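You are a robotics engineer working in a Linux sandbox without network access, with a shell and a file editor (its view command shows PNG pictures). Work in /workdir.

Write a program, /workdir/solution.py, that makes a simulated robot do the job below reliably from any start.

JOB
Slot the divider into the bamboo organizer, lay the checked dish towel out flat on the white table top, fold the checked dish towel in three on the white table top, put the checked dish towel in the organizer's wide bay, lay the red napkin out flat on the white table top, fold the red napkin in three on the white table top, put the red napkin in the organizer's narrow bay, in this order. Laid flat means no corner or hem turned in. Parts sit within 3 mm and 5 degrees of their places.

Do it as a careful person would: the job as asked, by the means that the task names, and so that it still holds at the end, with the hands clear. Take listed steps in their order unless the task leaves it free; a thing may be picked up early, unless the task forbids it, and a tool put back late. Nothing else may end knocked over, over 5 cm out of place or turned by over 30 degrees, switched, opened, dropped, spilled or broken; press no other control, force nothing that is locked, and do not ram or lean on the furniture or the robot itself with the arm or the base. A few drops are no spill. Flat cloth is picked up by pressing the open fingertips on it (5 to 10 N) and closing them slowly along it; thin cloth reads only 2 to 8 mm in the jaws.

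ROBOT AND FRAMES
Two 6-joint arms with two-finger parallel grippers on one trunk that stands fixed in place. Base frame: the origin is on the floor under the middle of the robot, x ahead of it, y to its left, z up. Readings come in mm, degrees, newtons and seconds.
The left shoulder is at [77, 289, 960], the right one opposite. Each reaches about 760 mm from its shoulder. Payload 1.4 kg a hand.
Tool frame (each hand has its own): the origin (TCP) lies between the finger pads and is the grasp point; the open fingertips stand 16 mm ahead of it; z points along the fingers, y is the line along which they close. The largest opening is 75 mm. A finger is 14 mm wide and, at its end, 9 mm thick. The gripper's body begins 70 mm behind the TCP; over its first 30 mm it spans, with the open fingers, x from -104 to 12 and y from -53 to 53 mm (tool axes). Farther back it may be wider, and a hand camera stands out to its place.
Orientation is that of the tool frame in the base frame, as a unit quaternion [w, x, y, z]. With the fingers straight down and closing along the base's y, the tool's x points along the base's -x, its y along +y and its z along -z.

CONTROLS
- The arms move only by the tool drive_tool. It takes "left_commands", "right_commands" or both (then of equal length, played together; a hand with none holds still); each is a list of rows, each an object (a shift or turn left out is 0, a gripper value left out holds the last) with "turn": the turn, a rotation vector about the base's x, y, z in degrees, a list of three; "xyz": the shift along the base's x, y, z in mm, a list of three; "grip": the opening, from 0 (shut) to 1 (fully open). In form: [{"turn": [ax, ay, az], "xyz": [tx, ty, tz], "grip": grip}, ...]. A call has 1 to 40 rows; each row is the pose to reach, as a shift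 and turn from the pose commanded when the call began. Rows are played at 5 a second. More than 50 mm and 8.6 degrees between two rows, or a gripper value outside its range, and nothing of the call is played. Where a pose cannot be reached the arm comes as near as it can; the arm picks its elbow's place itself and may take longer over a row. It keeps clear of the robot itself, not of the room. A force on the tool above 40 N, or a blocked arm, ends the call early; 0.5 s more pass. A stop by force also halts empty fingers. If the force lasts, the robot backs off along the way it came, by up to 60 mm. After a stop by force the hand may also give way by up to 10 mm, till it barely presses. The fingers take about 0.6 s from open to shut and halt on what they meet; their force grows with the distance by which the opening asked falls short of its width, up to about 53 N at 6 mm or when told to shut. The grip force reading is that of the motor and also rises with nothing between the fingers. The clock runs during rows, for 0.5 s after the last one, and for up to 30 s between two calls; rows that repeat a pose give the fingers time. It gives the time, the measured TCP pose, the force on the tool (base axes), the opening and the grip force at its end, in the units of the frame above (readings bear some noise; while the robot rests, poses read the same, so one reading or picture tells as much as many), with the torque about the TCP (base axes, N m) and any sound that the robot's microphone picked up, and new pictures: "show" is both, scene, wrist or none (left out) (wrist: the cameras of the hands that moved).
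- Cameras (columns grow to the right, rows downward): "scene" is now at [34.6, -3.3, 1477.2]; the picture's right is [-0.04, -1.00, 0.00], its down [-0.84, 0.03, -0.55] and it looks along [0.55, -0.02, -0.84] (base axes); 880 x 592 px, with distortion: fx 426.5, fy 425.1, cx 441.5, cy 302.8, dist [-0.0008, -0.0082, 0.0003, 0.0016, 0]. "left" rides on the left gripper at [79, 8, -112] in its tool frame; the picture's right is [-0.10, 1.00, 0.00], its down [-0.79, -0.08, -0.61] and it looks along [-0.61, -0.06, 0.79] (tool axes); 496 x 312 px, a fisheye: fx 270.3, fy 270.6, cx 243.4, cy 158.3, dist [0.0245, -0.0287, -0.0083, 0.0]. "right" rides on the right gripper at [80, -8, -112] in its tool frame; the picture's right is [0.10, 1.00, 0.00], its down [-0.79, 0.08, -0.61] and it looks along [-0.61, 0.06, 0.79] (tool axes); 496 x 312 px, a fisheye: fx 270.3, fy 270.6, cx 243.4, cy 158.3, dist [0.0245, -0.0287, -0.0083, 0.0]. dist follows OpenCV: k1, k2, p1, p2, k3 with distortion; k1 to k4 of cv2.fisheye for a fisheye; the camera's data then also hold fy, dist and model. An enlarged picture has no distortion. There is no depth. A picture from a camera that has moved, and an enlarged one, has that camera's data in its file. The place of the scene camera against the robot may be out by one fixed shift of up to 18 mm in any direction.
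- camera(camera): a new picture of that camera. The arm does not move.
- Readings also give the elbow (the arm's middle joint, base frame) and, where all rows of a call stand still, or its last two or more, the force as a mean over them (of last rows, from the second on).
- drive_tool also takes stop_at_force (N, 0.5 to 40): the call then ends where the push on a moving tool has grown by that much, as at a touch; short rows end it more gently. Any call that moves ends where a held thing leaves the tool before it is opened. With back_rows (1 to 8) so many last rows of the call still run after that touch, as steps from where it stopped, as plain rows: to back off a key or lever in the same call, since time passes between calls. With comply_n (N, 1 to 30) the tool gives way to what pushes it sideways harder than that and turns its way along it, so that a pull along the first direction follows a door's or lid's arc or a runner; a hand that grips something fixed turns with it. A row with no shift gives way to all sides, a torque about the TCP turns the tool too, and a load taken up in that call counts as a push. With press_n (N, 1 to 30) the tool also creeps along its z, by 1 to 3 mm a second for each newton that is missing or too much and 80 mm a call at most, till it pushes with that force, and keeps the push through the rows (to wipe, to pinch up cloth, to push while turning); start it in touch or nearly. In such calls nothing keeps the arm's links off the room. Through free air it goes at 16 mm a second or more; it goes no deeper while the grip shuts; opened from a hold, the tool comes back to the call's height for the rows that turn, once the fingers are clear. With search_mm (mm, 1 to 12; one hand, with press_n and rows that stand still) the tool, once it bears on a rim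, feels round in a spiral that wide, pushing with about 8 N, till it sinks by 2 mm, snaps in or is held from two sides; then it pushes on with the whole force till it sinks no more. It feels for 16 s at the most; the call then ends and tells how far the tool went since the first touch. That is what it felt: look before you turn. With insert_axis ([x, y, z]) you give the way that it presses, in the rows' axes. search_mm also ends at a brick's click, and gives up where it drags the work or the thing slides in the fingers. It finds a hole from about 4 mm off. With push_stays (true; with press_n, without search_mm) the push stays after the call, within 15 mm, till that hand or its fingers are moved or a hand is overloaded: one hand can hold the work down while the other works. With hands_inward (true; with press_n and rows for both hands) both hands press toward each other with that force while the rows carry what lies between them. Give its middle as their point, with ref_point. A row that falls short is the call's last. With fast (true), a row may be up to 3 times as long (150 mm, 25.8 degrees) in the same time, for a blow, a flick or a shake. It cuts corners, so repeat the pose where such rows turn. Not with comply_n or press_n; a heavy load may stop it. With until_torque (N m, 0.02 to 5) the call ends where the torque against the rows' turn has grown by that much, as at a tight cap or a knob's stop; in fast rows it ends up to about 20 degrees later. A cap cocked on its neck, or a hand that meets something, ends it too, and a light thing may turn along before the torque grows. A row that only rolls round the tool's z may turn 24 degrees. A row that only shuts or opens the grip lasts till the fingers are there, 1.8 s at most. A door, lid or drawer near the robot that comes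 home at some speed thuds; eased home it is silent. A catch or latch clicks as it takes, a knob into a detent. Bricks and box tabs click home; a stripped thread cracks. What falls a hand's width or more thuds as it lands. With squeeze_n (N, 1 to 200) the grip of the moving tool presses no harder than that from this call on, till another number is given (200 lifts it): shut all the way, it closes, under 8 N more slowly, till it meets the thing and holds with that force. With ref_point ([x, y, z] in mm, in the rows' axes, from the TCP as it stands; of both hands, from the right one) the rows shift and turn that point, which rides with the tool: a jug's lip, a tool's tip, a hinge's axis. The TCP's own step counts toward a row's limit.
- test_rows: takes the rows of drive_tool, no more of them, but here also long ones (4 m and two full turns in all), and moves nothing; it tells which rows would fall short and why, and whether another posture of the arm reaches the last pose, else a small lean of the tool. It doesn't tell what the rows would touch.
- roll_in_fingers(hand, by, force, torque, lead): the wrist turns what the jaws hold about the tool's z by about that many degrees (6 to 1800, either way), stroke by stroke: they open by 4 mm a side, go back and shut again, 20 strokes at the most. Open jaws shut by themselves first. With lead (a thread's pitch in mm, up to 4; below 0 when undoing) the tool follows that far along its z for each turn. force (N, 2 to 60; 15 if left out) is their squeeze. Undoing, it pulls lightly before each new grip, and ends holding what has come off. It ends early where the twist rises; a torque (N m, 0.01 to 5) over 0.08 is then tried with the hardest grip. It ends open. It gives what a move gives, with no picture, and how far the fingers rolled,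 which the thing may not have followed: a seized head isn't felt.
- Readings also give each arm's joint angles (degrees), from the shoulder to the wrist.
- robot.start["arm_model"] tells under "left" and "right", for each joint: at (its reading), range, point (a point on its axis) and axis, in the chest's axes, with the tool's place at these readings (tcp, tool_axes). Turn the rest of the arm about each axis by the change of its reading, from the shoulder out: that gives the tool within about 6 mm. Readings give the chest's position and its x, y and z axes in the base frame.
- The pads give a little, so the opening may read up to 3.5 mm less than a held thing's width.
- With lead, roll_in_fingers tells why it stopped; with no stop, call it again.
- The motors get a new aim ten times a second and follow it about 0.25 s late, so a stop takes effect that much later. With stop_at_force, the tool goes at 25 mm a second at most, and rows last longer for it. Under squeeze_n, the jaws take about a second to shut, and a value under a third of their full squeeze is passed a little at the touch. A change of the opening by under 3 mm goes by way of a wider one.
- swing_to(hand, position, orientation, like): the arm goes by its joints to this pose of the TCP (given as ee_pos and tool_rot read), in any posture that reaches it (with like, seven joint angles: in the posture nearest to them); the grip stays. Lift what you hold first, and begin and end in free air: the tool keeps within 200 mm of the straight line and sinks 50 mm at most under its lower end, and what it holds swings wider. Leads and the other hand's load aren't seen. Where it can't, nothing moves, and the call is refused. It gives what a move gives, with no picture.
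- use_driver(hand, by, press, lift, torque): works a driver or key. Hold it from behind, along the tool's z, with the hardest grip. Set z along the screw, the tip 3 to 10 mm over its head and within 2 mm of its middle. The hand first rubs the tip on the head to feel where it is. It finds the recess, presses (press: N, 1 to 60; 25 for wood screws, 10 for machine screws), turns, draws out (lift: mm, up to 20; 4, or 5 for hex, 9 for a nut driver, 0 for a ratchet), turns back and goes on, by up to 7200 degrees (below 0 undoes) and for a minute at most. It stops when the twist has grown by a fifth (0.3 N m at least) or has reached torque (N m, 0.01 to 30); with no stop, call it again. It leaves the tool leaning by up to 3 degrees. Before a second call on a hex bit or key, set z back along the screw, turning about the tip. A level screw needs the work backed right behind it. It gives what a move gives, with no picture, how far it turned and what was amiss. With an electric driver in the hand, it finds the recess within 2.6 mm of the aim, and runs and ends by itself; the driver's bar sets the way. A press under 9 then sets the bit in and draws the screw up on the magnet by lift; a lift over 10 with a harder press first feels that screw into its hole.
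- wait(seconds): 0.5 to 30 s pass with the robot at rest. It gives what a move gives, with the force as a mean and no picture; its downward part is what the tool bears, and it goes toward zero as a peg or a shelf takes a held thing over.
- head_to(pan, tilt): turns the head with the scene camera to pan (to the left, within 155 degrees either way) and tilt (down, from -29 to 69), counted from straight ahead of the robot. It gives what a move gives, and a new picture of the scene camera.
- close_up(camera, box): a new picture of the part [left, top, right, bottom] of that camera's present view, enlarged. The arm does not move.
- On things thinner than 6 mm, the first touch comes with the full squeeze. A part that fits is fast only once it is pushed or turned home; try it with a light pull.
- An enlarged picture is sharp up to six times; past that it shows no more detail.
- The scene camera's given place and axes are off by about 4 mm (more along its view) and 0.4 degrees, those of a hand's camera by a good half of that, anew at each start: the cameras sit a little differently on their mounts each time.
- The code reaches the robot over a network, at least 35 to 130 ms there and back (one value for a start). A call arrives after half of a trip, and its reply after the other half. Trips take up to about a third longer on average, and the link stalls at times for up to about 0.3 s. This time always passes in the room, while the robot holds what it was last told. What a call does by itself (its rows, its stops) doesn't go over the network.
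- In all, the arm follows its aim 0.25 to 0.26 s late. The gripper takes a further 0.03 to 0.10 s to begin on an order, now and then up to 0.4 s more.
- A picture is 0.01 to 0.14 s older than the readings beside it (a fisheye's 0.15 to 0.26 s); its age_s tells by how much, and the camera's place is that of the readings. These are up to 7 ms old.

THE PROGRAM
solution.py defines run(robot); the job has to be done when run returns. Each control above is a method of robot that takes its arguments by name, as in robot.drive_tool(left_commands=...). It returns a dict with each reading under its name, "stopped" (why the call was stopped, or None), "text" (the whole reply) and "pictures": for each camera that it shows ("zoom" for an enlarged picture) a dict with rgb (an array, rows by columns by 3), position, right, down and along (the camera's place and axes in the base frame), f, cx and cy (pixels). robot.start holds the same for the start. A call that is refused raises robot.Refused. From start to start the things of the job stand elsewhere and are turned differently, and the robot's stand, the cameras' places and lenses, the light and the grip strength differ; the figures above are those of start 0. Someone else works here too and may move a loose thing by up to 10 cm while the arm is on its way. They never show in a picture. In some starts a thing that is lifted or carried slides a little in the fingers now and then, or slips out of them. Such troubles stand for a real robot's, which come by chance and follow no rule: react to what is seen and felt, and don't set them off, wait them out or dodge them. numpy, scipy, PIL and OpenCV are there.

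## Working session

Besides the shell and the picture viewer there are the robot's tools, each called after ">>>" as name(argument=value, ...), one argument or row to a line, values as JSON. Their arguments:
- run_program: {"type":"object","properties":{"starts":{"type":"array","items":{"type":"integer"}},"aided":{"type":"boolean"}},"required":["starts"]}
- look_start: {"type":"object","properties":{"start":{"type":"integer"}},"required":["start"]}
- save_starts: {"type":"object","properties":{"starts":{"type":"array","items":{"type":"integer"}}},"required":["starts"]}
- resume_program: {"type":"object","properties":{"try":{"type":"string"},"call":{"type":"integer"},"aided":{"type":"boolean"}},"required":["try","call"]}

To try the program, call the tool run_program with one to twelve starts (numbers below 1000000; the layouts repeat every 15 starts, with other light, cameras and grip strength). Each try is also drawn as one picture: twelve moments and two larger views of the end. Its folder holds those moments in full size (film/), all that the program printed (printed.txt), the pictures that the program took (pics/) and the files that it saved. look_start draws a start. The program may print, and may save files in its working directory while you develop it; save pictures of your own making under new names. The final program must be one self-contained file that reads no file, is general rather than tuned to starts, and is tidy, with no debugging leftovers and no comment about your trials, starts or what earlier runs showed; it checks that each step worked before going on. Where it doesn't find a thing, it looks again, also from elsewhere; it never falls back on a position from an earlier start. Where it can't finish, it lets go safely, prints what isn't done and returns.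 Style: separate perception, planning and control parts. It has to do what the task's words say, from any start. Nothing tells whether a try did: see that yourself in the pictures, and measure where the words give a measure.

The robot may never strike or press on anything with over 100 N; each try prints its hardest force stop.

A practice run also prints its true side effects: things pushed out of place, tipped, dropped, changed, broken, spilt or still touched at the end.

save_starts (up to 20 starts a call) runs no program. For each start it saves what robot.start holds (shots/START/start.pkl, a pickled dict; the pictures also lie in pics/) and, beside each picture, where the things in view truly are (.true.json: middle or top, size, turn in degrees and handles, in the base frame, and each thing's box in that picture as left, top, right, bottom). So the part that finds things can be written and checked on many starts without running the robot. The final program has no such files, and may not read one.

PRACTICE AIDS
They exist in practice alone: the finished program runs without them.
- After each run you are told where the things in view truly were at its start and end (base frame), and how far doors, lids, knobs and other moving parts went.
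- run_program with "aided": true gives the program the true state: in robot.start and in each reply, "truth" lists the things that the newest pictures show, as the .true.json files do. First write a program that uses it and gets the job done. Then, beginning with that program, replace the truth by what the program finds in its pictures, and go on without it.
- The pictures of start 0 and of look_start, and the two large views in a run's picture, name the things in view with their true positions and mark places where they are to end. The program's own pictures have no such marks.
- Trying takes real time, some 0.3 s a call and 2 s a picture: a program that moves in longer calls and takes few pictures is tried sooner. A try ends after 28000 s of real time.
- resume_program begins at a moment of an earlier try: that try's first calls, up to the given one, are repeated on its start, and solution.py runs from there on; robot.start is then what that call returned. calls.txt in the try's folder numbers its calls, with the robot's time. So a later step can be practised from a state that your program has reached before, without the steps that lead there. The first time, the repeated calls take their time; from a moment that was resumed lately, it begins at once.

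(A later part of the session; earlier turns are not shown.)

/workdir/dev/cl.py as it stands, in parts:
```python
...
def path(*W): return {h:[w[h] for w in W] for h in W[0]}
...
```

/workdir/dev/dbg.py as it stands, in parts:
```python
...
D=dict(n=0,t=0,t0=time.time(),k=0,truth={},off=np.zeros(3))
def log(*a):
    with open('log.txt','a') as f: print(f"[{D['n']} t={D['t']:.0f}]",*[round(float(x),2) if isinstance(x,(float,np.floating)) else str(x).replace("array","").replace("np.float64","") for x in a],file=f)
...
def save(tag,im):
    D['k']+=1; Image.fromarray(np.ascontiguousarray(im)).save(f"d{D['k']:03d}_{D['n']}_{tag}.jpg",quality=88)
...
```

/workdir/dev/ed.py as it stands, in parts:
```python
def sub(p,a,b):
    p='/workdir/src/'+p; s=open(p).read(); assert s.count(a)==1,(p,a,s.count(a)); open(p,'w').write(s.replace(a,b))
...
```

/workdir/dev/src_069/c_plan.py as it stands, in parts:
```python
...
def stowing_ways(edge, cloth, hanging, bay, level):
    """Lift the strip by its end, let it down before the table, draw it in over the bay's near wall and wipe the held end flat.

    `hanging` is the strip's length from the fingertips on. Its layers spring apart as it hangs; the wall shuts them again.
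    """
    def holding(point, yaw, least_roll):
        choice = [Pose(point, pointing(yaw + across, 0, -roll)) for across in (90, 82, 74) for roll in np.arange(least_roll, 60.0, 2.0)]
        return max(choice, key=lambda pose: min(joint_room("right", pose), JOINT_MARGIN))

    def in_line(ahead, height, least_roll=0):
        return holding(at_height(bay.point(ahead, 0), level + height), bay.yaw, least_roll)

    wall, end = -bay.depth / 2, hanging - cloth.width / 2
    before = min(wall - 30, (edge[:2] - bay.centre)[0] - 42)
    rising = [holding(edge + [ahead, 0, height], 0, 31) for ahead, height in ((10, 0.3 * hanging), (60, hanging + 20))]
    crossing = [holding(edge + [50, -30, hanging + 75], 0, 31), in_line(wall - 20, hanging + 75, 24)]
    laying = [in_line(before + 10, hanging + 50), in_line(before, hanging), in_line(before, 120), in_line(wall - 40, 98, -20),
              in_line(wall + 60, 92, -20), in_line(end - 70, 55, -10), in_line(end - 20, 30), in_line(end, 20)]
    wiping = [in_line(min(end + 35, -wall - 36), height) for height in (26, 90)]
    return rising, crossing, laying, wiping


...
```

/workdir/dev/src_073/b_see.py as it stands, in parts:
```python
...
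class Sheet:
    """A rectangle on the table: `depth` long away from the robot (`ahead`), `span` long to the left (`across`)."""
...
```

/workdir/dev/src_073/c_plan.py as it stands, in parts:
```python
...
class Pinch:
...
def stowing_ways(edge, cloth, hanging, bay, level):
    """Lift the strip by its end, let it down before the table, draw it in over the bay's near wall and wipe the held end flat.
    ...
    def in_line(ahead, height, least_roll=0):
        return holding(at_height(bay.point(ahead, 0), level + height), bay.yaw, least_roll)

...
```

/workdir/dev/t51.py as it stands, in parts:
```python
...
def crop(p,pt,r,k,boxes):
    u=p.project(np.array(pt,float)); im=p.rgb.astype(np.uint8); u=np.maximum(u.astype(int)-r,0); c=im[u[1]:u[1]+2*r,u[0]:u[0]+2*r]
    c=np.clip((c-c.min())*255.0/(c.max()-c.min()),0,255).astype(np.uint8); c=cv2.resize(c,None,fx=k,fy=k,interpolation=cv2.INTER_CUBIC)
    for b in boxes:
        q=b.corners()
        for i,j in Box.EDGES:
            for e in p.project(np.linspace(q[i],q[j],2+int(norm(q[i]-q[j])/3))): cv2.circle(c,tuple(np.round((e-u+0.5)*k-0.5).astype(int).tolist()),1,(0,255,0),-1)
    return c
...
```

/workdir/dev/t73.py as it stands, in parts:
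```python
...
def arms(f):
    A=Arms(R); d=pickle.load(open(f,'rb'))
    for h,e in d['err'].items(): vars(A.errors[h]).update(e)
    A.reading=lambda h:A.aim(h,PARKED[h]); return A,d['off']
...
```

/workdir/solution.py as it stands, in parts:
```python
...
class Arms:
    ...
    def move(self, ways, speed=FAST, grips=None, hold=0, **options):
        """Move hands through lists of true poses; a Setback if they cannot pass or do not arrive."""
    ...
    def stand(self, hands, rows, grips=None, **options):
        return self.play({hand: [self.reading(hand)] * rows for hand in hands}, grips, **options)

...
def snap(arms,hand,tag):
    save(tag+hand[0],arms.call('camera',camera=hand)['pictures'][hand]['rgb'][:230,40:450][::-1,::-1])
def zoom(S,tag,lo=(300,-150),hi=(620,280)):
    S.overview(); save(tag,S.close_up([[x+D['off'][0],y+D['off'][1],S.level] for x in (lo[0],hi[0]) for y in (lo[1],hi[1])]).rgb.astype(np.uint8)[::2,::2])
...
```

```bash
cd /workdir; cat dev/r72.py; ls runs | tail -20; cat dev/y26.py
```

```text
import glob,json,re,sys,numpy as np
from PIL import Image, ImageDraw
R=[]
for d in sorted(glob.glob('/workdir/runs/072_*')):
    for l in open(d+'/log.txt'):
        if 'RESULT' in l:
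            r=json.loads(l.split('RESULT')[1]); r['d']=d; R.append(r)
print(len(R))
for v in (0,1,2,4):
    Q=[r for r in R if r['v']==v]
    print(v,len(Q),'depth',np.sort([int(r['depth']) for r in Q]).tolist()); print('   top',np.sort([int(r['top']) for r in Q]).tolist()); print('   near',np.sort([int(r['x'][0]) for r in Q]).tolist())
w,h=62,160; n=max(sum(r['v']==v for r in R) for v in (0,1,2,4)); S=Image.new('RGB',(n*w,4*h)); D=ImageDraw.Draw(S)
for i,v in enumerate((0,1,2,4)):
    for j,r in enumerate([r for r in R if r['v']==v]):
        im=Image.open(glob.glob(r['d']+f"/d{r['k']:03d}_*lookr.jpg")[0]); W,H=im.size; im=im.crop((22,15,W-22,H-15)).resize((w,h),Image.LANCZOS); S.paste(im,(j*w,i*h)); D.text((j*w,i*h+h-11),f"{v} {r['d'][-2:]} {r['top']:.0f}",fill=(0,0,255))
S.save('/workdir/dev/s.png'); print(S.size)
073_start5014
073_start5015
073_start5016
073_start5017
073_start5018
073_start5019
073_start5021
073_start5024
074_start4342
074_start4346
074_start4348
074_start4349
074_start4357
074_start4361
074_start4363
074_start4364
074_start4372
074_start4376
074_start4378
074_start4379

def lay_test(S,s,v,bay,level):
    A,cloth=S.arms,s.cloth
    edge=take_strip(S,s)
    hanging=cloth.width-21
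    rising,crossing,laying,wiping=stowing_ways(edge,cloth,hanging,bay,level)
    A.errors['right'].trim[:]=0
    A.move({'right':rising+crossing[1:]+laying[:4]},CARRY)
    def L(ahead,height,least=0):
        choice=[Pose(at_height(bay.point(ahead,0),level+height),pointing(bay.yaw+across,0,-roll)) for across in (90,82,74) for roll in np.arange(least,60.0,2.0)]
        return max(choice,key=lambda pose:min(joint_room('right',pose),JOINT_MARGIN))
    end=hanging-cloth.width/2-18
    if v==4:
        A.move({'right':laying[4:5]+[L(end-55,72,-10),L(end,55)]},80,hold=2)
        A.work_through('right',[L(end,55),L(end+25,55)],[3,40],3); A.move({'right':[L(end+25,90),L(end-20,100)]},80,hold=2)
    else:
        A.move({'right':laying[4:5]+[L(end-70,60,-10),L(end-20,48),L(end,38)]},80,hold=2)
        A.stand(['right'],3,{'right':16}); A.move({'right':[L(end+20,34),L(end+38,21),L(end+38,90),L(end-20,100)]},[60,60,60,120],hold=2)
    snap(A,'right',f'mid{v}'); t=truth('napkin'); mid=dict(top=t['top_z']-740,c=t['corners'])
    A.move({'right':[L(end-50,70),L(end-45,21),L(end+40,20),L(end+40,90)]},[120,60,50,80],{'right':0})
    return mid

def dump_towel(S):
    A=S.arms; s=S.search(S.find_cloth,TOWEL)
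    p=pinch_options('right',s.middle,azimuth('right',s.middle),S.level,S.obstacles)[0]
    A.hover({'right':p.pose(S.level+20)},PLEAT_WIDTH); set_down(S,{'right':p.pose(S.level+15)},7); A.gather(['right'],7)
    P=lambda x,y,h:Pose(at_height([x,y],S.level+h),pointing(azimuth('right',[x,y]),15))
    A.move({'right':[P(450,20,270),P(470,-370,270),P(490,-370,90)]},[CARRY,FAST,CARRY],hold=1); A.stand(['right'],3,{'right':40}); A.park()

class Late(BaseException): pass
_call2=Arms.call
def call(self,control,**a):
    if D['t']>560: raise Late()
    return _call2(self,control,**a)
Arms.call=call
@guarded
def run(robot):
  with suppress(Late):
    S=Station(robot); get_ready(S); d=S.search(S.find_divider); S.rest=Box(d.centre,d.rot,d.size+[0,36,10])
    dump_towel(S)
    k,folded,s=START,False,None
    bay=Sheet(np.array([S.front+145,-85.0]),0.0,300.0,110.0)
    while True:
        try:
            s=s or S.search(S.find_cloth,NAPKIN,6)
            if folded and s.fold_error()<50:
                v=(4,5)[k%2]; k+=1
                mid=lay_test(S,s,v,bay,S.level-5)
                s=S.search(S.find_cloth,NAPKIN,6); t=truth('napkin')
                log('RESULT',json.dumps(dict(v=v,depth=s.sheet.depth,span=s.sheet.span,err=s.fold_error(),x=[float(s.line[:,0].min()-bay.centre[0]),float(s.line[:,0].max()-bay.centre[0])],top=t['top_z']-740,mid=mid,c=t['corners'],k=D['k'])))
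            else:
                tries=Tries(folds=int(folded)); s=flatten(S,NAPKIN,tries); folded=True; fold_in_three(S,s,False); s=None
        except Setback:
            let_go(S); s=None
```

```bash
cd /workdir; cat > dev/r74.py <<'E'
import glob,json,re,sys,numpy as np
from PIL import Image, ImageDraw
R=[]
for d in sorted(glob.glob('/workdir/runs/074_*')):
    for l in open(d+'/log.txt'):
        if 'RESULT' in l:
            r=json.loads(l.split('RESULT')[1]); r['d']=d; R.append(r)
print(len(R))
V=(4,5)
for v in V:
    Q=[r for r in R if r['v']==v]
    print(v,len(Q))
    print('  (mid,top,depth)',[(int(r['mid']['top']),int(r['top']),int(r['depth'])) for r in Q])
    print('   x',[(int(r['x'][0]),int(r['x'][1])) for r in Q])
w,h=62,160; n=max(sum(r['v']==v for r in R) for v in V); S=Image.new('RGB',(n*w,2*h)); D=ImageDraw.Draw(S)
for i,v in enumerate(V):
    for j,r in enumerate([r for r in R if r['v']==v]):
        im=Image.open(glob.glob(r['d']+f"/d{r['k']:03d}_*lookr.jpg")[0]); W,H=im.size; im=im.crop((22,15,W-22,H-15)).resize((w,h),Image.LANCZOS); S.paste(im,(j*w,i*h)); D.text((j*w,i*h+h-11),f"{r['mid']['top']:.0f}>{r['top']:.0f}",fill=(0,0,255))
S.save('/workdir/dev/s.png'); print(S.size)
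E
python3 dev/r74.py; grep -n "def stowing_ways" -A48 src/c_plan.py; grep -n "^def stow" -A45 src/g_cloth.py
```

```text
71
4 38
  (mid,top,depth) [(8, 8, 245), (6, 6, 245), (39, 18, 246), (12, 12, 245), (7, 7, 246), (10, 10, 247), (10, 10, 247), (10, 10, 245), (9, 9, 245), (9, 9, 245), (10, 10, 245), (21, 30, 245), (18, 14, 246), (29, 10, 246), (8, 8, 245), (7, 7, 245), (7, 7, 245), (9, 9, 245), (8, 8, 247), (7, 7, 247), (8, 8, 247), (7, 7, 246), (7, 7, 246), (35, 13, 244), (28, 37, 247), (30, 30, 246), (38, 10, 245), (38, 9, 245), (39, 35, 249), (9, 9, 247), (39, 23, 247), (9, 9, 247), (7, 7, 246), (6, 6, 246), (6, 6, 246), (5, 5, 246), (39, 16, 247), (6, 6, 246)]
   x [(-120, 130), (-115, 131), (-118, 132), (-117, 131), (-123, 127), (-122, 127), (-122, 127), (-112, 137), (-111, 137), (-115, 131), (-114, 132), (-105, 146), (-106, 143), (-117, 134), (-118, 132), (-117, 131), (-116, 136), (-121, 131), (-120, 134), (-121, 131), (-120, 133), (-118, 134), (-120, 130), (-107, 142), (-113, 141), (-111, 138), (-120, 127), (-124, 125), (-97, 156), (-123, 129), (-123, 126), (-116, 133), (-125, 124), (-121, 126), (-120, 127), (-122, 125), (-119, 129), (-120, 129)]
5 33
  (mid,top,depth) [(7, 7, 245), (5, 5, 245), (7, 7, 245), (7, 7, 246), (6, 6, 246), (6, 6, 246), (7, 7, 246), (5, 5, 245), (6, 6, 246), (8, 8, 245), (8, 8, 245), (9, 9, 244), (8, 8, 244), (10, 10, 245), (5, 5, 245), (5, 5, 245), (20, 20, 241), (9, 9, 247), (15, 15, 248), (9, 9, 246), (8, 8, 247), (7, 7, 246), (8, 8, 244), (9, 9, 245), (6, 6, 244), (6, 6, 245), (8, 8, 247), (8, 8, 247), (7, 7, 246), (8, 8, 246), (6, 6, 246), (7, 7, 246), (5, 5, 245)]
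   x [(-122, 126), (-128, 123), (-129, 121), (-133, 119), (-135, 117), (-135, 115), (-123, 124), (-126, 123), (-125, 126), (-124, 123), (-127, 120), (-127, 121), (-124, 125), (-123, 124), (-128, 121), (-126, 122), (-125, 129), (-127, 124), (-134, 118), (-128, 125), (-127, 125), (-126, 121), (-137, 110), (-131, 115), (-129, 119), (-127, 119), (-129, 119), (-127, 122), (-129, 121), (-126, 122), (-126, 123), (-123, 124), (-122, 126)]
(2356, 320)
294:def stowing_ways(edge, cloth, hanging, bay, level):
295-    """Lift the strip by its end, let it down before the table, draw it in over the bay's near wall and wipe the held end flat.
296-
297-    `hanging` is the strip's length from the fingertips on. Its layers spring apart as it hangs; the wall shuts them again.
298-    """
299-    def holding(point, yaw, least_roll):
300-        choice = [Pose(point, pointing(yaw + across, 0, -roll)) for across in (90, 82, 74) for roll in np.arange(least_roll, 60.0, 2.0)]
301-        return max(choice, key=lambda pose: min(joint_room("right", pose), JOINT_MARGIN))
302-
303-    def in_line(ahead, height, least_roll=0):
304-        return holding(at_height(bay.point(ahead, 0), level + height), bay.yaw, least_roll)
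305-
306-    wall, low = -bay.depth / 2, cloth.release
307-    end = hanging - cloth.width / 2 - 0.7 * (low - 20)
308-    before = min(wall - 30, (edge[:2] - bay.centre)[0] - 42)
309-    rising = [holding(edge + [ahead, 0, height], 0, 31) for ahead, height in ((10, 0.3 * hanging), (60, hanging + 20))]
310-    crossing = [holding(edge + [50, -30, hanging + 75], 0, 31), in_line(wall - 20, hanging + 75, 24)]
311-    laying = [in_line(before + 10, hanging + 50), in_line(before, hanging), in_line(before, 120), in_line(wall - 40, 98, -20),
312-              in_line(wall + 60, 92, -20), in_line(end - 70, 49 + 0.3 * low, -10), in_line(end - 20, low + 10), in_line(end, low)]
313-    wiping = [in_line(min(end + 40, -wall - 46 + low / 2), height) for height in (max(low, 26), 90)]
314-    return rising, crossing, laying, wiping
315-
316-
317-def plan_nudge(sighting, bay, shift, level):
318-    """The way on which the right fingertips draw a strip that lies in its bay by this shift, or None."""
319-    height = DIVIDER_SIZE[2] + ORGANIZER_FLOOR
320-    walls = [Box.standing(bay.point(ahead * bay.depth, across * bay.span), level, bay.yaw, np.array([bay.depth, bay.span, height]))
321-             for ahead, across in ((1, 0), (-1, 0), (0, 1), (0, -1))]
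322-    for lead in np.arange(85.0, 0.0, -15.0):
323-        start = bay.point((sighting.sheet.centre - bay.centre) @ bay.ahead + lead * unit(shift) @ bay.ahead, 0)
324-        way = slide_way("right", np.linspace(start, start + shift + TRAIL / 2 * unit(shift), 3), level + 8, walls)
325-        if len(way) == 3:
326-            return {"right": way}
327-    return None
328-
329-
330-@dataclass
331-class DividerGrasp:
332-    """The open hand at the divider's top edge, the shut hand, and the divider as it then stands."""
333-    open_pose: Pose
334-    shut_pose: Pose
335-    divider: Box
336-
337-
338-def plan_divider_grasp(divider):
339-    """Grip the top edge near its middle; where the arm must lean across the divider, this tips toward the hand."""
340-    along = at_height(heading(wrap(divider.yaw - 50, 180) + 50), 0)
341-    away, yaw = np.cross(along, UP), bearing(along)
342-    leans = [turn(-along, lean) for lean in range(0, 58, 2)]
203:def stow(station, sighting):
204-    """Take the folded strip by its near end and lay it into its bay."""
205-    arms, cloth = station.arms, sighting.cloth
206-    station.find_organizer()
207-    edge = take_strip(station, sighting)
208-    tail = station.look_for(station.find_cloth, cloth, 4).line[:, 0]
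209-    hanging = np.clip(np.percentile(tail, 92) - arms.pose("right").tip[0], cloth.width - 70, cloth.width - 20)
210-    log('hanging', np.percentile(tail, 92) - arms.pose("right").tip[0], 'bite', cloth.width - hanging)  # dev
211-    arms.move({"right": stowing_ways(edge, cloth, hanging, station.bay(cloth), station.level)[0]}, 100, hold=2)
212-    arms.errors["right"].trim[:] = 0
213-    for _ in range(3):
214-        _, crossing, laying, wiping = stowing_ways(edge, cloth, hanging, station.bay(cloth), station.level)
215-        arms.move({"right": crossing}, CARRY, hold=2)
216-        if station.organizer_stays():
217-            break
218-        arms.move({"right": crossing[:1]}, CARRY, hold=2)
219-        station.look_for(station.find_organizer)
220-    snap(arms, 'right', 'hang'); log('hang', arms.opening('right'))  # dev
221-    arms.move({"right": laying[:4]}, CARRY, hold=2); snap(arms, 'right', 'low'); laying = laying[4:]  # dev
222-    arms.move({"right": laying}, 80, hold=2)
223-    log('laid', arms.pose('right').tip - D['off'], arms.opening('right')); snap(arms, 'right', 'laid')  # dev
224-    arms.stand(["right"], 3, {"right": 22})
225-    snap(arms, 'right', 'open'); zoom(station, 'open', (320, -480), (680, -160))  # dev
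226-    arms.move({"right": wiping}, 60)
227-    snap(arms, 'right', 'wiped')  # dev
228-
229-
230-def nudge(station, sighting, shift):
231-    """Draw a strip along the floor of its bay."""
232-    ways = plan_nudge(sighting, station.bay(sighting.cloth), shift, station.level)
233-    if ways is None:
234-        raise Setback(f"the fingers cannot reach the {sighting.cloth.name} in its bay")
235-    station.arms.hover({"right": ways["right"][0]}, 0)
236-    set_down(station, {"right": ways["right"][0]}, 3.5)
237-    station.arms.slide(ways, 3.5, 40)
238-
239-
240-def put_away(station, cloth, done):
241-    """Look how the cloth lies and take the step that this calls for, till it lies in its bay.
242-
243-    `done` counts the steps (lay flat, fold, stow) that are seen to have worked.
244-    """
245-    reason, tries, pulled = f"the {cloth.name} does not come to lie well", Tries(), False
246-    for _ in range(16):
247-        try:
248-            sighting = station.search(station.find_cloth, cloth, 6)
```

View /workdir/dev/s.png

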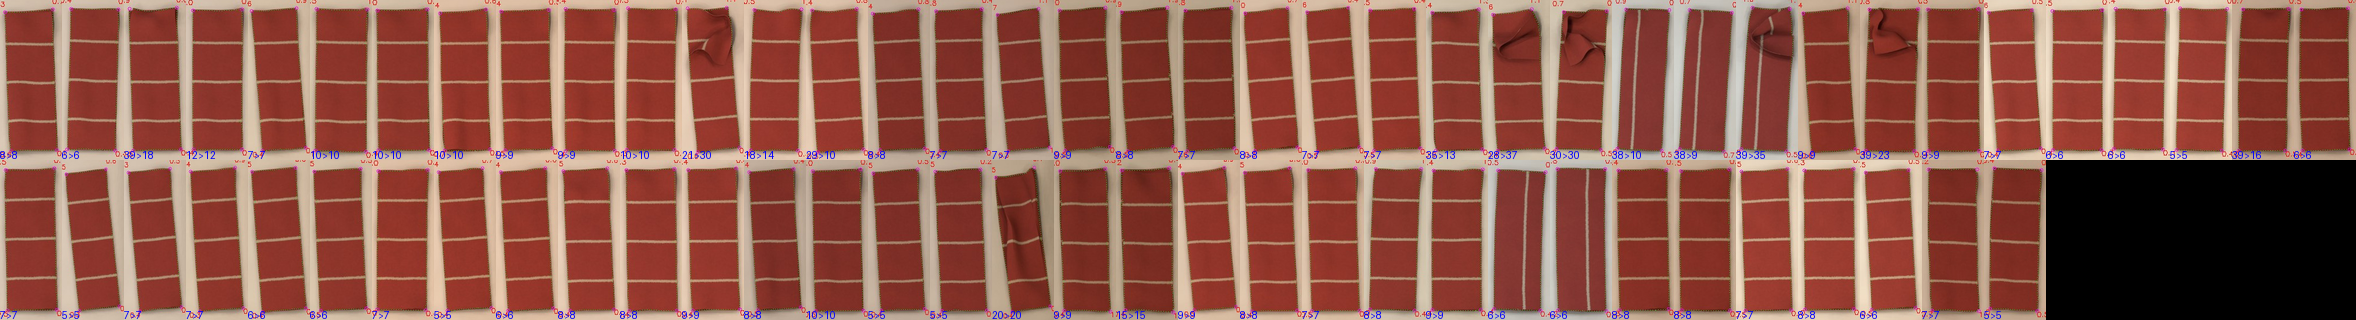

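```bash
cd /workdir; grep -n "class Cloth" -B2 -A22 src/a_base.py; grep -n "^TOWEL\|^NAPKIN" -A2 src/*.py; grep -n "    def move" -A32 src/d_ctl.py; sed -n 240,300p src/g_cloth.py; cat dev/fin.sh
```

```text
src/b_see.py:34:TOWEL = Cloth("checked dish towel", 382.0, 262.0, 135.0, 20.0, True, True)
src/b_see.py:35:NAPKIN = Cloth("red napkin", 243.0, 243.0, 81.0, 38.0, False, False)
src/b_see.py-36-
src/b_see.py-37-
152:    def move(self, ways, speed=FAST, grips=None, hold=0, **options):
153-        """Move hands through lists of true poses; a Setback if they cannot pass or do not arrive."""
154-        rows = {hand: poses + poses[-1:] * hold for hand, poses in self.route(ways, speed).items()}
155-        if not self.passable(rows, self.readings()):
156-            raise Setback("the arms cannot pass along their ways")
157-        stopped = self.play(rows, grips, **options)
158-        if stopped and "left the tool" in stopped:
159-            raise Setback("the held thing slipped out")
160-        if stopped:
161-            raise Setback(stopped)
162-        if max(norm(self.reading(hand).tip - rows[hand][-1].tip) for hand in rows) > 50:
163-            raise Setback("a hand did not arrive")
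164-
165-    def shift(self, shifts, speed=SLOW, **options):
166-        self.move({hand: [self.pose(hand).shifted(shift)] for hand, shift in shifts.items()}, speed, **options)
167-
168-    def stand(self, hands, rows, grips=None, **options):
169-        return self.play({hand: [self.reading(hand)] * rows for hand in hands}, grips, **options)
170-
171-    def get_there(self, choice, poses, speed, **options):
172-        moves = next(filter(None, (self.find_moves(self.readings(), choice, poses, speed, gap)[0]
173-                                   for gap in (2 * PLANNED_GAP, PLANNED_GAP, LEAST_GAP + 2))), None)
174-        if not moves:
175-            raise Setback("the arms find no way past each other")
176-        for ways in moves:
177-            self.move(ways, speed, **options)
178-
179-    def hover(self, goals, opening):
180-        """Come down from above to just over these poses."""
181-        self.get_there(ways_down, {hand: goal.shifted(UP * HOVER) for hand, goal in goals.items()}, DOWN_SPEEDS,
182-                       grips=dict.fromkeys(goals, opening), hold=1)
183-
184-    def park(self):
def put_away(station, cloth, done):
    """Look how the cloth lies and take the step that this calls for, till it lies in its bay.

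    `done` counts the steps (lay flat, fold, stow) that are seen to have worked.
    """
    reason, tries, pulled = f"the {cloth.name} does not come to lie well", Tries(), False
    for _ in range(16):
        try:
            sighting = station.search(station.find_cloth, cloth, 6)
            station.find_organizer()
            if done[cloth] and station.bay(cloth).beyond(sighting.middle) < 0:
                sighting = station.find_cloth(cloth, ORGANIZER_FLOOR + 4)
                shift = misplacement(sighting, station.bay(cloth))
                zoom(station, 'done', (320, -480), (680, -160)); log(truth(cloth.name))  # dev
                if shift is None or tries.nudges == 3:
                    done[cloth] += shift is None and sighting.fold_error() < 40
                    return
                tries.nudges += 1
                nudge(station, sighting, shift)
            elif done[cloth] and sighting.fold_error() < 14 + 8 * tries.folds:
                done[cloth] = 2
                keep(station, 'fold' + cloth.name[0])  # dev
                stow(station, sighting)
            elif done[cloth] and sighting.humped_strip() and not pulled:
                pulled = True
                log('pull straight')  # dev
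                draw_to_edge(station, sighting)
            else:
                done[cloth] = 0
                sighting = flatten(station, cloth, tries)
                done[cloth], pulled = 1, False
                keep(station, 'flat' + cloth.name[0])  # dev
                tries.folds += 1
                fold_in_three(station, sighting, choosy=tries.folds < 5)
        except Setback as setback:
            reason = setback
            let_go(station)
    raise Setback(reason)
#!/bin/bash
# final build: the sources without the dev lines
cd /workdir; cat src/[a-z]_*.py | grep -v '# dev$' > solution.py; python3 -m py_compile solution.py && (python3 -m pyflakes solution.py 2>/dev/null; grep -n 'log(\|D\[\|snap(\|keep(\|truth' solution.py; wc -l solution.py; date)
```

```bash
cd /workdir; sed -n 14,36p src/b_see.py; grep -n "def let_go" -A30 src/*.py; grep -n "    def route" -A22 src/d_ctl.py; grep -n "    def play" -A40 src/d_ctl.py
```

```text
HAND_SIGHT_BIAS = 1.2
PLEAT_DEPTH = 23.0


@dataclass(frozen=True)
class Cloth:
    """`crease` is how far from a short hem the upper crease of the fold runs.

    `release` is the height from which the folded strip's end is let go: that of a narrow strip stands up, and would be
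    crushed lower down.
    """
    name: str
    length: float
    width: float
    crease: float
    release: float
    checked: bool
    wide_bay: bool


TOWEL = Cloth("checked dish towel", 382.0, 262.0, 135.0, 20.0, True, True)
NAPKIN = Cloth("red napkin", 243.0, 243.0, 81.0, 38.0, False, False)

src/e_retry.py:3:def let_go(station):
src/e_retry.py-4-    """Lower whatever the hands hold to just over what lies below, open them and draw back."""
src/e_retry.py-5-    arms = station.arms
src/e_retry.py-6-    holding = [hand for hand in SIDE if 0.45 < arms.opening(hand) < 15]
src/e_retry.py-7-    if holding:
src/e_retry.py-8-        with suppress(Setback):
src/e_retry.py-9-            arms.move({hand: [lowered(arms.pose(hand), station.level, station.obstacles)] for hand in holding}, 80)
src/e_retry.py-10-        arms.stand(holding, 3, dict.fromkeys(holding, 30), heed_slips=False)
src/e_retry.py-11-    arms.park()
src/e_retry.py-12-
src/e_retry.py-13-
src/e_retry.py-14-def retry(station, count, step, *arguments):
src/e_retry.py-15-    """Try a step up to `count` times, letting go in between."""
src/e_retry.py-16-    for _ in range(count - 1):
src/e_retry.py-17-        try:
src/e_retry.py-18-            return step(station, *arguments)
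src/e_retry.py-19-        except Setback:
src/e_retry.py-20-            let_go(station)
src/e_retry.py-21-    return step(station, *arguments)
86:    def route(self, ways, speed, start=None):
87-        """Rows through the waypoints, at these speeds (mm/s) for the legs, eased in and out."""
88-        track, clock = [start or self.readings()], [0.0]
89-        here = self.corrected(track[0])
90-        legs = len(next(iter(ways.values())))
91-        for leg, leg_speed in enumerate(np.broadcast_to(speed, legs)):
92-            goal = {hand: ways[hand][leg] for hand in ways}
93-            parts = 1 + int(max(max(norm(goal[h].tip - here[h].tip) / 25, norm(turn_between(here[h].rot, goal[h].rot)) / 8)
94-                                for h in ways))
95-            for part in range(1, parts + 1):
96-                last, step = track[-1], {h: self.aim(h, here[h].toward(goal[h], part / parts)) for h in ways}
97-                clock.append(clock[-1] + 1e-3 + max(
98-                    max(norm(step[h].tcp - last[h].tcp) * ROWS_PER_SECOND / leg_speed,
99-                        norm(turn_between(last[h].rot, step[h].rot)) / ROW_TURN) for h in ways))
100-                track.append(step)
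101-            here = goal
102-        count, paces = 0, np.zeros(0)
103-        while paces.sum() < clock[-1]:
104-            count += 1
105-            paces = np.minimum(1.0, 0.45 * np.minimum(np.arange(count) + 1, count - np.arange(count)))
106-        marks = np.interp(np.cumsum(paces) * clock[-1] / paces.sum(), clock, np.arange(len(clock)))
107-        firsts = np.minimum(marks.astype(int), len(track) - 2)
108-        return {h: [track[i][h].toward(track[i + 1][h], mark - i) for i, mark in zip(firsts, marks)] for h in ways}
57:    def play(self, rows, grips=None, heed_slips=True, **options):
58-        """Drive through read poses, one a row; gives why it stopped early, or None.
59-
60-        `grips` gives a hand one opening (mm), or one for each row.
61-        """
62-        count, first, origins = len(next(iter(rows.values()))), 0, None
63-        while first < count:
64-            origins, last, commands = origins or {hand: self.reading(hand) for hand in rows}, first + ROWS_PER_CALL, {}
65-            for hand, poses in rows.items():
66-                lines = [{"xyz": (pose.tcp - origins[hand].tcp).tolist(),
67-                          "turn": turn_between(origins[hand].rot, pose.rot).tolist()} for pose in poses[first:last]]
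68-                if grips and hand in grips:
69-                    for line, width in zip(lines, np.broadcast_to(grips[hand], count)[first:]):
70-                        line["grip"] = min(float(width / FULL_OPENING), 1.0)
71-                commands[hand + "_commands"] = lines
72-            reply = self.call("drive_tool", **commands, **options)
73-            if reply["stopped"] and (heed_slips or "left the tool" not in reply["stopped"]):
74-                return reply["stopped"]
75-            short = re.search(r"(?:as far as the arm can:|stopped in) row (\d+)", reply["text"])
76-            first = first + int(short.group(1)) if short else min(last, count)
77-            origins = None if short else {hand: poses[first - 1] for hand, poses in rows.items()}
78-        return None
79-
80-    def readings(self):
81-        return {hand: self.reading(hand) for hand in SIDE}
82-
83-    def corrected(self, readings):
84-        return {hand: self.errors[hand].correct(pose) for hand, pose in readings.items()}
85-
86-    def route(self, ways, speed, start=None):
87-        """Rows through the waypoints, at these speeds (mm/s) for the legs, eased in and out."""
88-        track, clock = [start or self.readings()], [0.0]
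89-        here = self.corrected(track[0])
90-        legs = len(next(iter(ways.values())))
91-        for leg, leg_speed in enumerate(np.broadcast_to(speed, legs)):
92-            goal = {hand: ways[hand][leg] for hand in ways}
93-            parts = 1 + int(max(max(norm(goal[h].tip - here[h].tip) / 25, norm(turn_between(here[h].rot, goal[h].rot)) / 8)
94-                                for h in ways))
95-            for part in range(1, parts + 1):
96-                last, step = track[-1], {h: self.aim(h, here[h].toward(goal[h], part / parts)) for h in ways}
97-                clock.append(clock[-1] + 1e-3 + max(
```

```bash
cd /workdir; cp -r src dev/src_074; python3 - <<'E'
exec(open('dev/ed.py').read())
sub('b_see.py','''    `release` is the height from which the folded strip's end is let go: that of a narrow strip stands up, and would be
    crushed lower down.
''','''    A `springy` cloth's folded strip stands up at the end by which it is held, and must be smoothed down there.
''')
sub('b_see.py','    release: float\n','    springy: bool\n')
sub('b_see.py','135.0, 20.0, True, True','135.0, False, True, True')
sub('b_see.py','81.0, 38.0, False, False','81.0, True, False, False')
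sub('c_plan.py','''    `hanging` is the strip's length from the fingertips on. Its layers spring apart as it hangs; the wall shuts them again.
''','''    `hanging` is the strip's length from the fingertips on. Its layers spring apart as it hangs; the wall shuts them again.
    Each wipe is an opening of the fingers and their way.
''')
sub('c_plan.py','''    wall, low = -bay.depth / 2, cloth.release
    end = hanging - cloth.width / 2 - 0.7 * (low - 20)
''','''    wall, end = -bay.depth / 2, hanging - cloth.width / 2
    if cloth.springy:
        end, low, far = end - 18, 38, min(end + 20, -wall - 28)
        wipes = [(16, [((end + far) / 2, 34), (far, 21), (far, 90), (end - 20, 100)]),
                 (0, [(end - 50, 70), (end - 45, 21), (far, 20), (far, 90)])]
    else:
        low, far = 20, min(end + 40, -wall - 36)
        wipes = [(22, [(far, 26), (far, 90)])]
''')
sub('c_plan.py','''    wiping = [in_line(min(end + 40, -wall - 46 + low / 2), height) for height in (max(low, 26), 90)]
    return rising, crossing, laying, wiping
''','''    return rising, crossing, laying, [(opening, [in_line(*point) for point in way]) for opening, way in wipes]
''')
sub('g_cloth.py','_, crossing, laying, wiping = stowing_ways','_, crossing, laying, wipes = stowing_ways')
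sub('g_cloth.py','''    arms.stand(["right"], 3, {"right": 22})
    snap(arms, 'right', 'open'); zoom(station, 'open', (320, -480), (680, -160))  # dev
    arms.move({"right": wiping}, 60)
''','''    for opening, way in wipes:
        arms.stand(["right"], 3, {"right": opening})
        arms.move({"right": way}, 60, hold=1)
''')
E
grep -n "release\|wiping" src/*.py; bash dev/fin.sh; sed -n '/^def stow(/,/^def nudge/p' solution.py
python3 - <<'E'
import sys,pickle,glob,numpy as np
sys.path.insert(0,'/workdir')
import importlib.util
def load(p,n):
    sp=importlib.util.spec_from_file_location(n,p); m=importlib.util.module_from_spec(sp); sys.modules[n]=m; sp.loader.exec_module(m); return m
N=load('/workdir/solution.py','N'); O=load('/workdir/dev/solution_073.py','O')
for M in (O,N):
  for cloth,y in ((M.TOWEL,-260),(M.NAPKIN,-390)):
    bay=M.Sheet(np.array([490.0,y]),0.0,300.0,110.0)
    r=M.stowing_ways(np.array([345.,0,740]),cloth,cloth.width-21,bay,740.0)
    f=lambda p:(np.round(p.tip-[490,y,740]).astype(int).tolist(),int(np.degrees(np.arccos(-p.rot[2,2]))))
    print(M.__name__,cloth.name,[f(p) for p in r[2][4:]])
    print('   ',[f(p) for p in r[3]] if M is O else [(o,[f(p) for p in w]) for o,w in r[3]])
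E
```

```text
335:        logs = np.log(self.rgb + 4)
859:    high = all(pose.tip[2] > PARKED[hand].tip[2] - 100 for hand, pose in poses.items())
860:    return ({hand: ways[hand] + [PARKED[hand]] for hand in poses}
1378:            return {hand: self.pose(hand) for hand in SIDE if norm(self.pose(hand).tip - PARKED[hand].tip) > 40}
1396:        goal = self.aim(hand, PARKED[hand])
2095 solution.py
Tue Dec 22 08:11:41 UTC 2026
def stow(station, sighting):
    """Take the folded strip by its near end and lay it into its bay."""
    arms, cloth = station.arms, sighting.cloth
    station.find_organizer()
    edge = take_strip(station, sighting)
    tail = station.look_for(station.find_cloth, cloth, 4).line[:, 0]
    hanging = np.clip(np.percentile(tail, 92) - arms.pose("right").tip[0], cloth.width - 70, cloth.width - 20)
    arms.move({"right": stowing_ways(edge, cloth, hanging, station.bay(cloth), station.level)[0]}, 100, hold=2)
    arms.errors["right"].trim[:] = 0
    for _ in range(3):
        _, crossing, laying, wipes = stowing_ways(edge, cloth, hanging, station.bay(cloth), station.level)
        arms.move({"right": crossing}, CARRY, hold=2)
        if station.organizer_stays():
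            break
        arms.move({"right": crossing[:1]}, CARRY, hold=2)
        station.look_for(station.find_organizer)
    arms.move({"right": laying}, 80, hold=2)
    for opening, way in wipes:
        arms.stand(["right"], 3, {"right": opening})
        arms.move({"right": way}, 60, hold=1)


def nudge(station, sighting, shift):
O checked dish towel [([-90, 0, 92], 17), ([40, 0, 55], 4), ([90, 0, 30], 1), ([110, 0, 20], 6)]
    [([114, 0, 26], 7), ([114, 0, 90], 10)]
O red napkin [([-90, 0, 92], 17), ([18, 0, 60], 7), ([68, 0, 48], 0), ([88, 0, 38], 1)]
    [([123, 0, 38], 7), ([123, 0, 90], 11)]
N checked dish towel [([-90, 0, 92], 17), ([40, 0, 55], 4), ([90, 0, 30], 1), ([110, 0, 20], 6)]
    [(22, [([114, 0, 26], 7), ([114, 0, 90], 10)])]
N red napkin [([-90, 0, 92], 17), ([12, 0, 60], 7), ([62, 0, 48], 0), ([82, 0, 38], 0)]
    [(16, [([102, 0, 34], 4), ([120, 0, 21], 7), ([120, 0, 90], 10), ([62, 0, 100], 1)]), (0, [([32, 0, 70], 0), ([38, 0, 21], 0), ([120, 0, 20], 7), ([120, 0, 90], 10)])]
```

```bash
cd /workdir; python3 - <<'E'
exec(open('dev/ed.py').read())
sub('c_plan.py','''        end, low, far = end - 18, 38, min(end + 20, -wall - 28)
''','''        end -= 18
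        low, far = 38, min(end + 38, -wall - 28)
''')
E
bash dev/fin.sh; cp solution.py dev/solution_075.py; cp -r src dev/src_075; sed -n '/^def stowing_ways(/,/^def plan_nudge/p' solution.py
python3 - <<'E'
import re,ast
s=open('/workdir/solution.py').read()
t=ast.parse(s)
names=[n.name for n in ast.walk(t) if isinstance(n,(ast.FunctionDef,ast.ClassDef))]+[x.id for n in t.body if isinstance(n,ast.Assign) for tg in n.targets for x in ast.walk(tg) if isinstance(x,ast.Name)]
print([n for n in names if len(re.findall(r'\b'+n+r'\b',s))<2])
E
```

```text
335:        logs = np.log(self.rgb + 4)
859:    high = all(pose.tip[2] > PARKED[hand].tip[2] - 100 for hand, pose in poses.items())
860:    return ({hand: ways[hand] + [PARKED[hand]] for hand in poses}
1379:            return {hand: self.pose(hand) for hand in SIDE if norm(self.pose(hand).tip - PARKED[hand].tip) > 40}
1397:        goal = self.aim(hand, PARKED[hand])
2096 solution.py
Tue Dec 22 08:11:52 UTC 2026
def stowing_ways(edge, cloth, hanging, bay, level):
    """Lift the strip by its end, let it down before the table, draw it in over the bay's near wall and wipe the held end flat.

    `hanging` is the strip's length from the fingertips on. Its layers spring apart as it hangs; the wall shuts them again.
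    Each wipe is an opening of the fingers and their way.
    """
    def holding(point, yaw, least_roll):
        choice = [Pose(point, pointing(yaw + across, 0, -roll)) for across in (90, 82, 74) for roll in np.arange(least_roll, 60.0, 2.0)]
        return max(choice, key=lambda pose: min(joint_room("right", pose), JOINT_MARGIN))

    def in_line(ahead, height, least_roll=0):
        return holding(at_height(bay.point(ahead, 0), level + height), bay.yaw, least_roll)

    wall, end = -bay.depth / 2, hanging - cloth.width / 2
    if cloth.springy:
        end -= 18
        low, far = 38, min(end + 38, -wall - 28)
        wipes = [(16, [((end + far) / 2, 34), (far, 21), (far, 90), (end - 20, 100)]),
                 (0, [(end - 50, 70), (end - 45, 21), (far, 20), (far, 90)])]
    else:
        low, far = 20, min(end + 40, -wall - 36)
        wipes = [(22, [(far, 26), (far, 90)])]
    before = min(wall - 30, (edge[:2] - bay.centre)[0] - 42)
    rising = [holding(edge + [ahead, 0, height], 0, 31) for ahead, height in ((10, 0.3 * hanging), (60, hanging + 20))]
    crossing = [holding(edge + [50, -30, hanging + 75], 0, 31), in_line(wall - 20, hanging + 75, 24)]
    laying = [in_line(before + 10, hanging + 50), in_line(before, hanging), in_line(before, 120), in_line(wall - 40, 98, -20),
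              in_line(wall + 60, 92, -20), in_line(end - 70, 49 + 0.3 * low, -10), in_line(end - 20, low + 10), in_line(end, low)]
    return rising, crossing, laying, [(opening, [in_line(*point) for point in way]) for opening, way in wipes]


def plan_nudge(sighting, bay, shift, level):
[]
```

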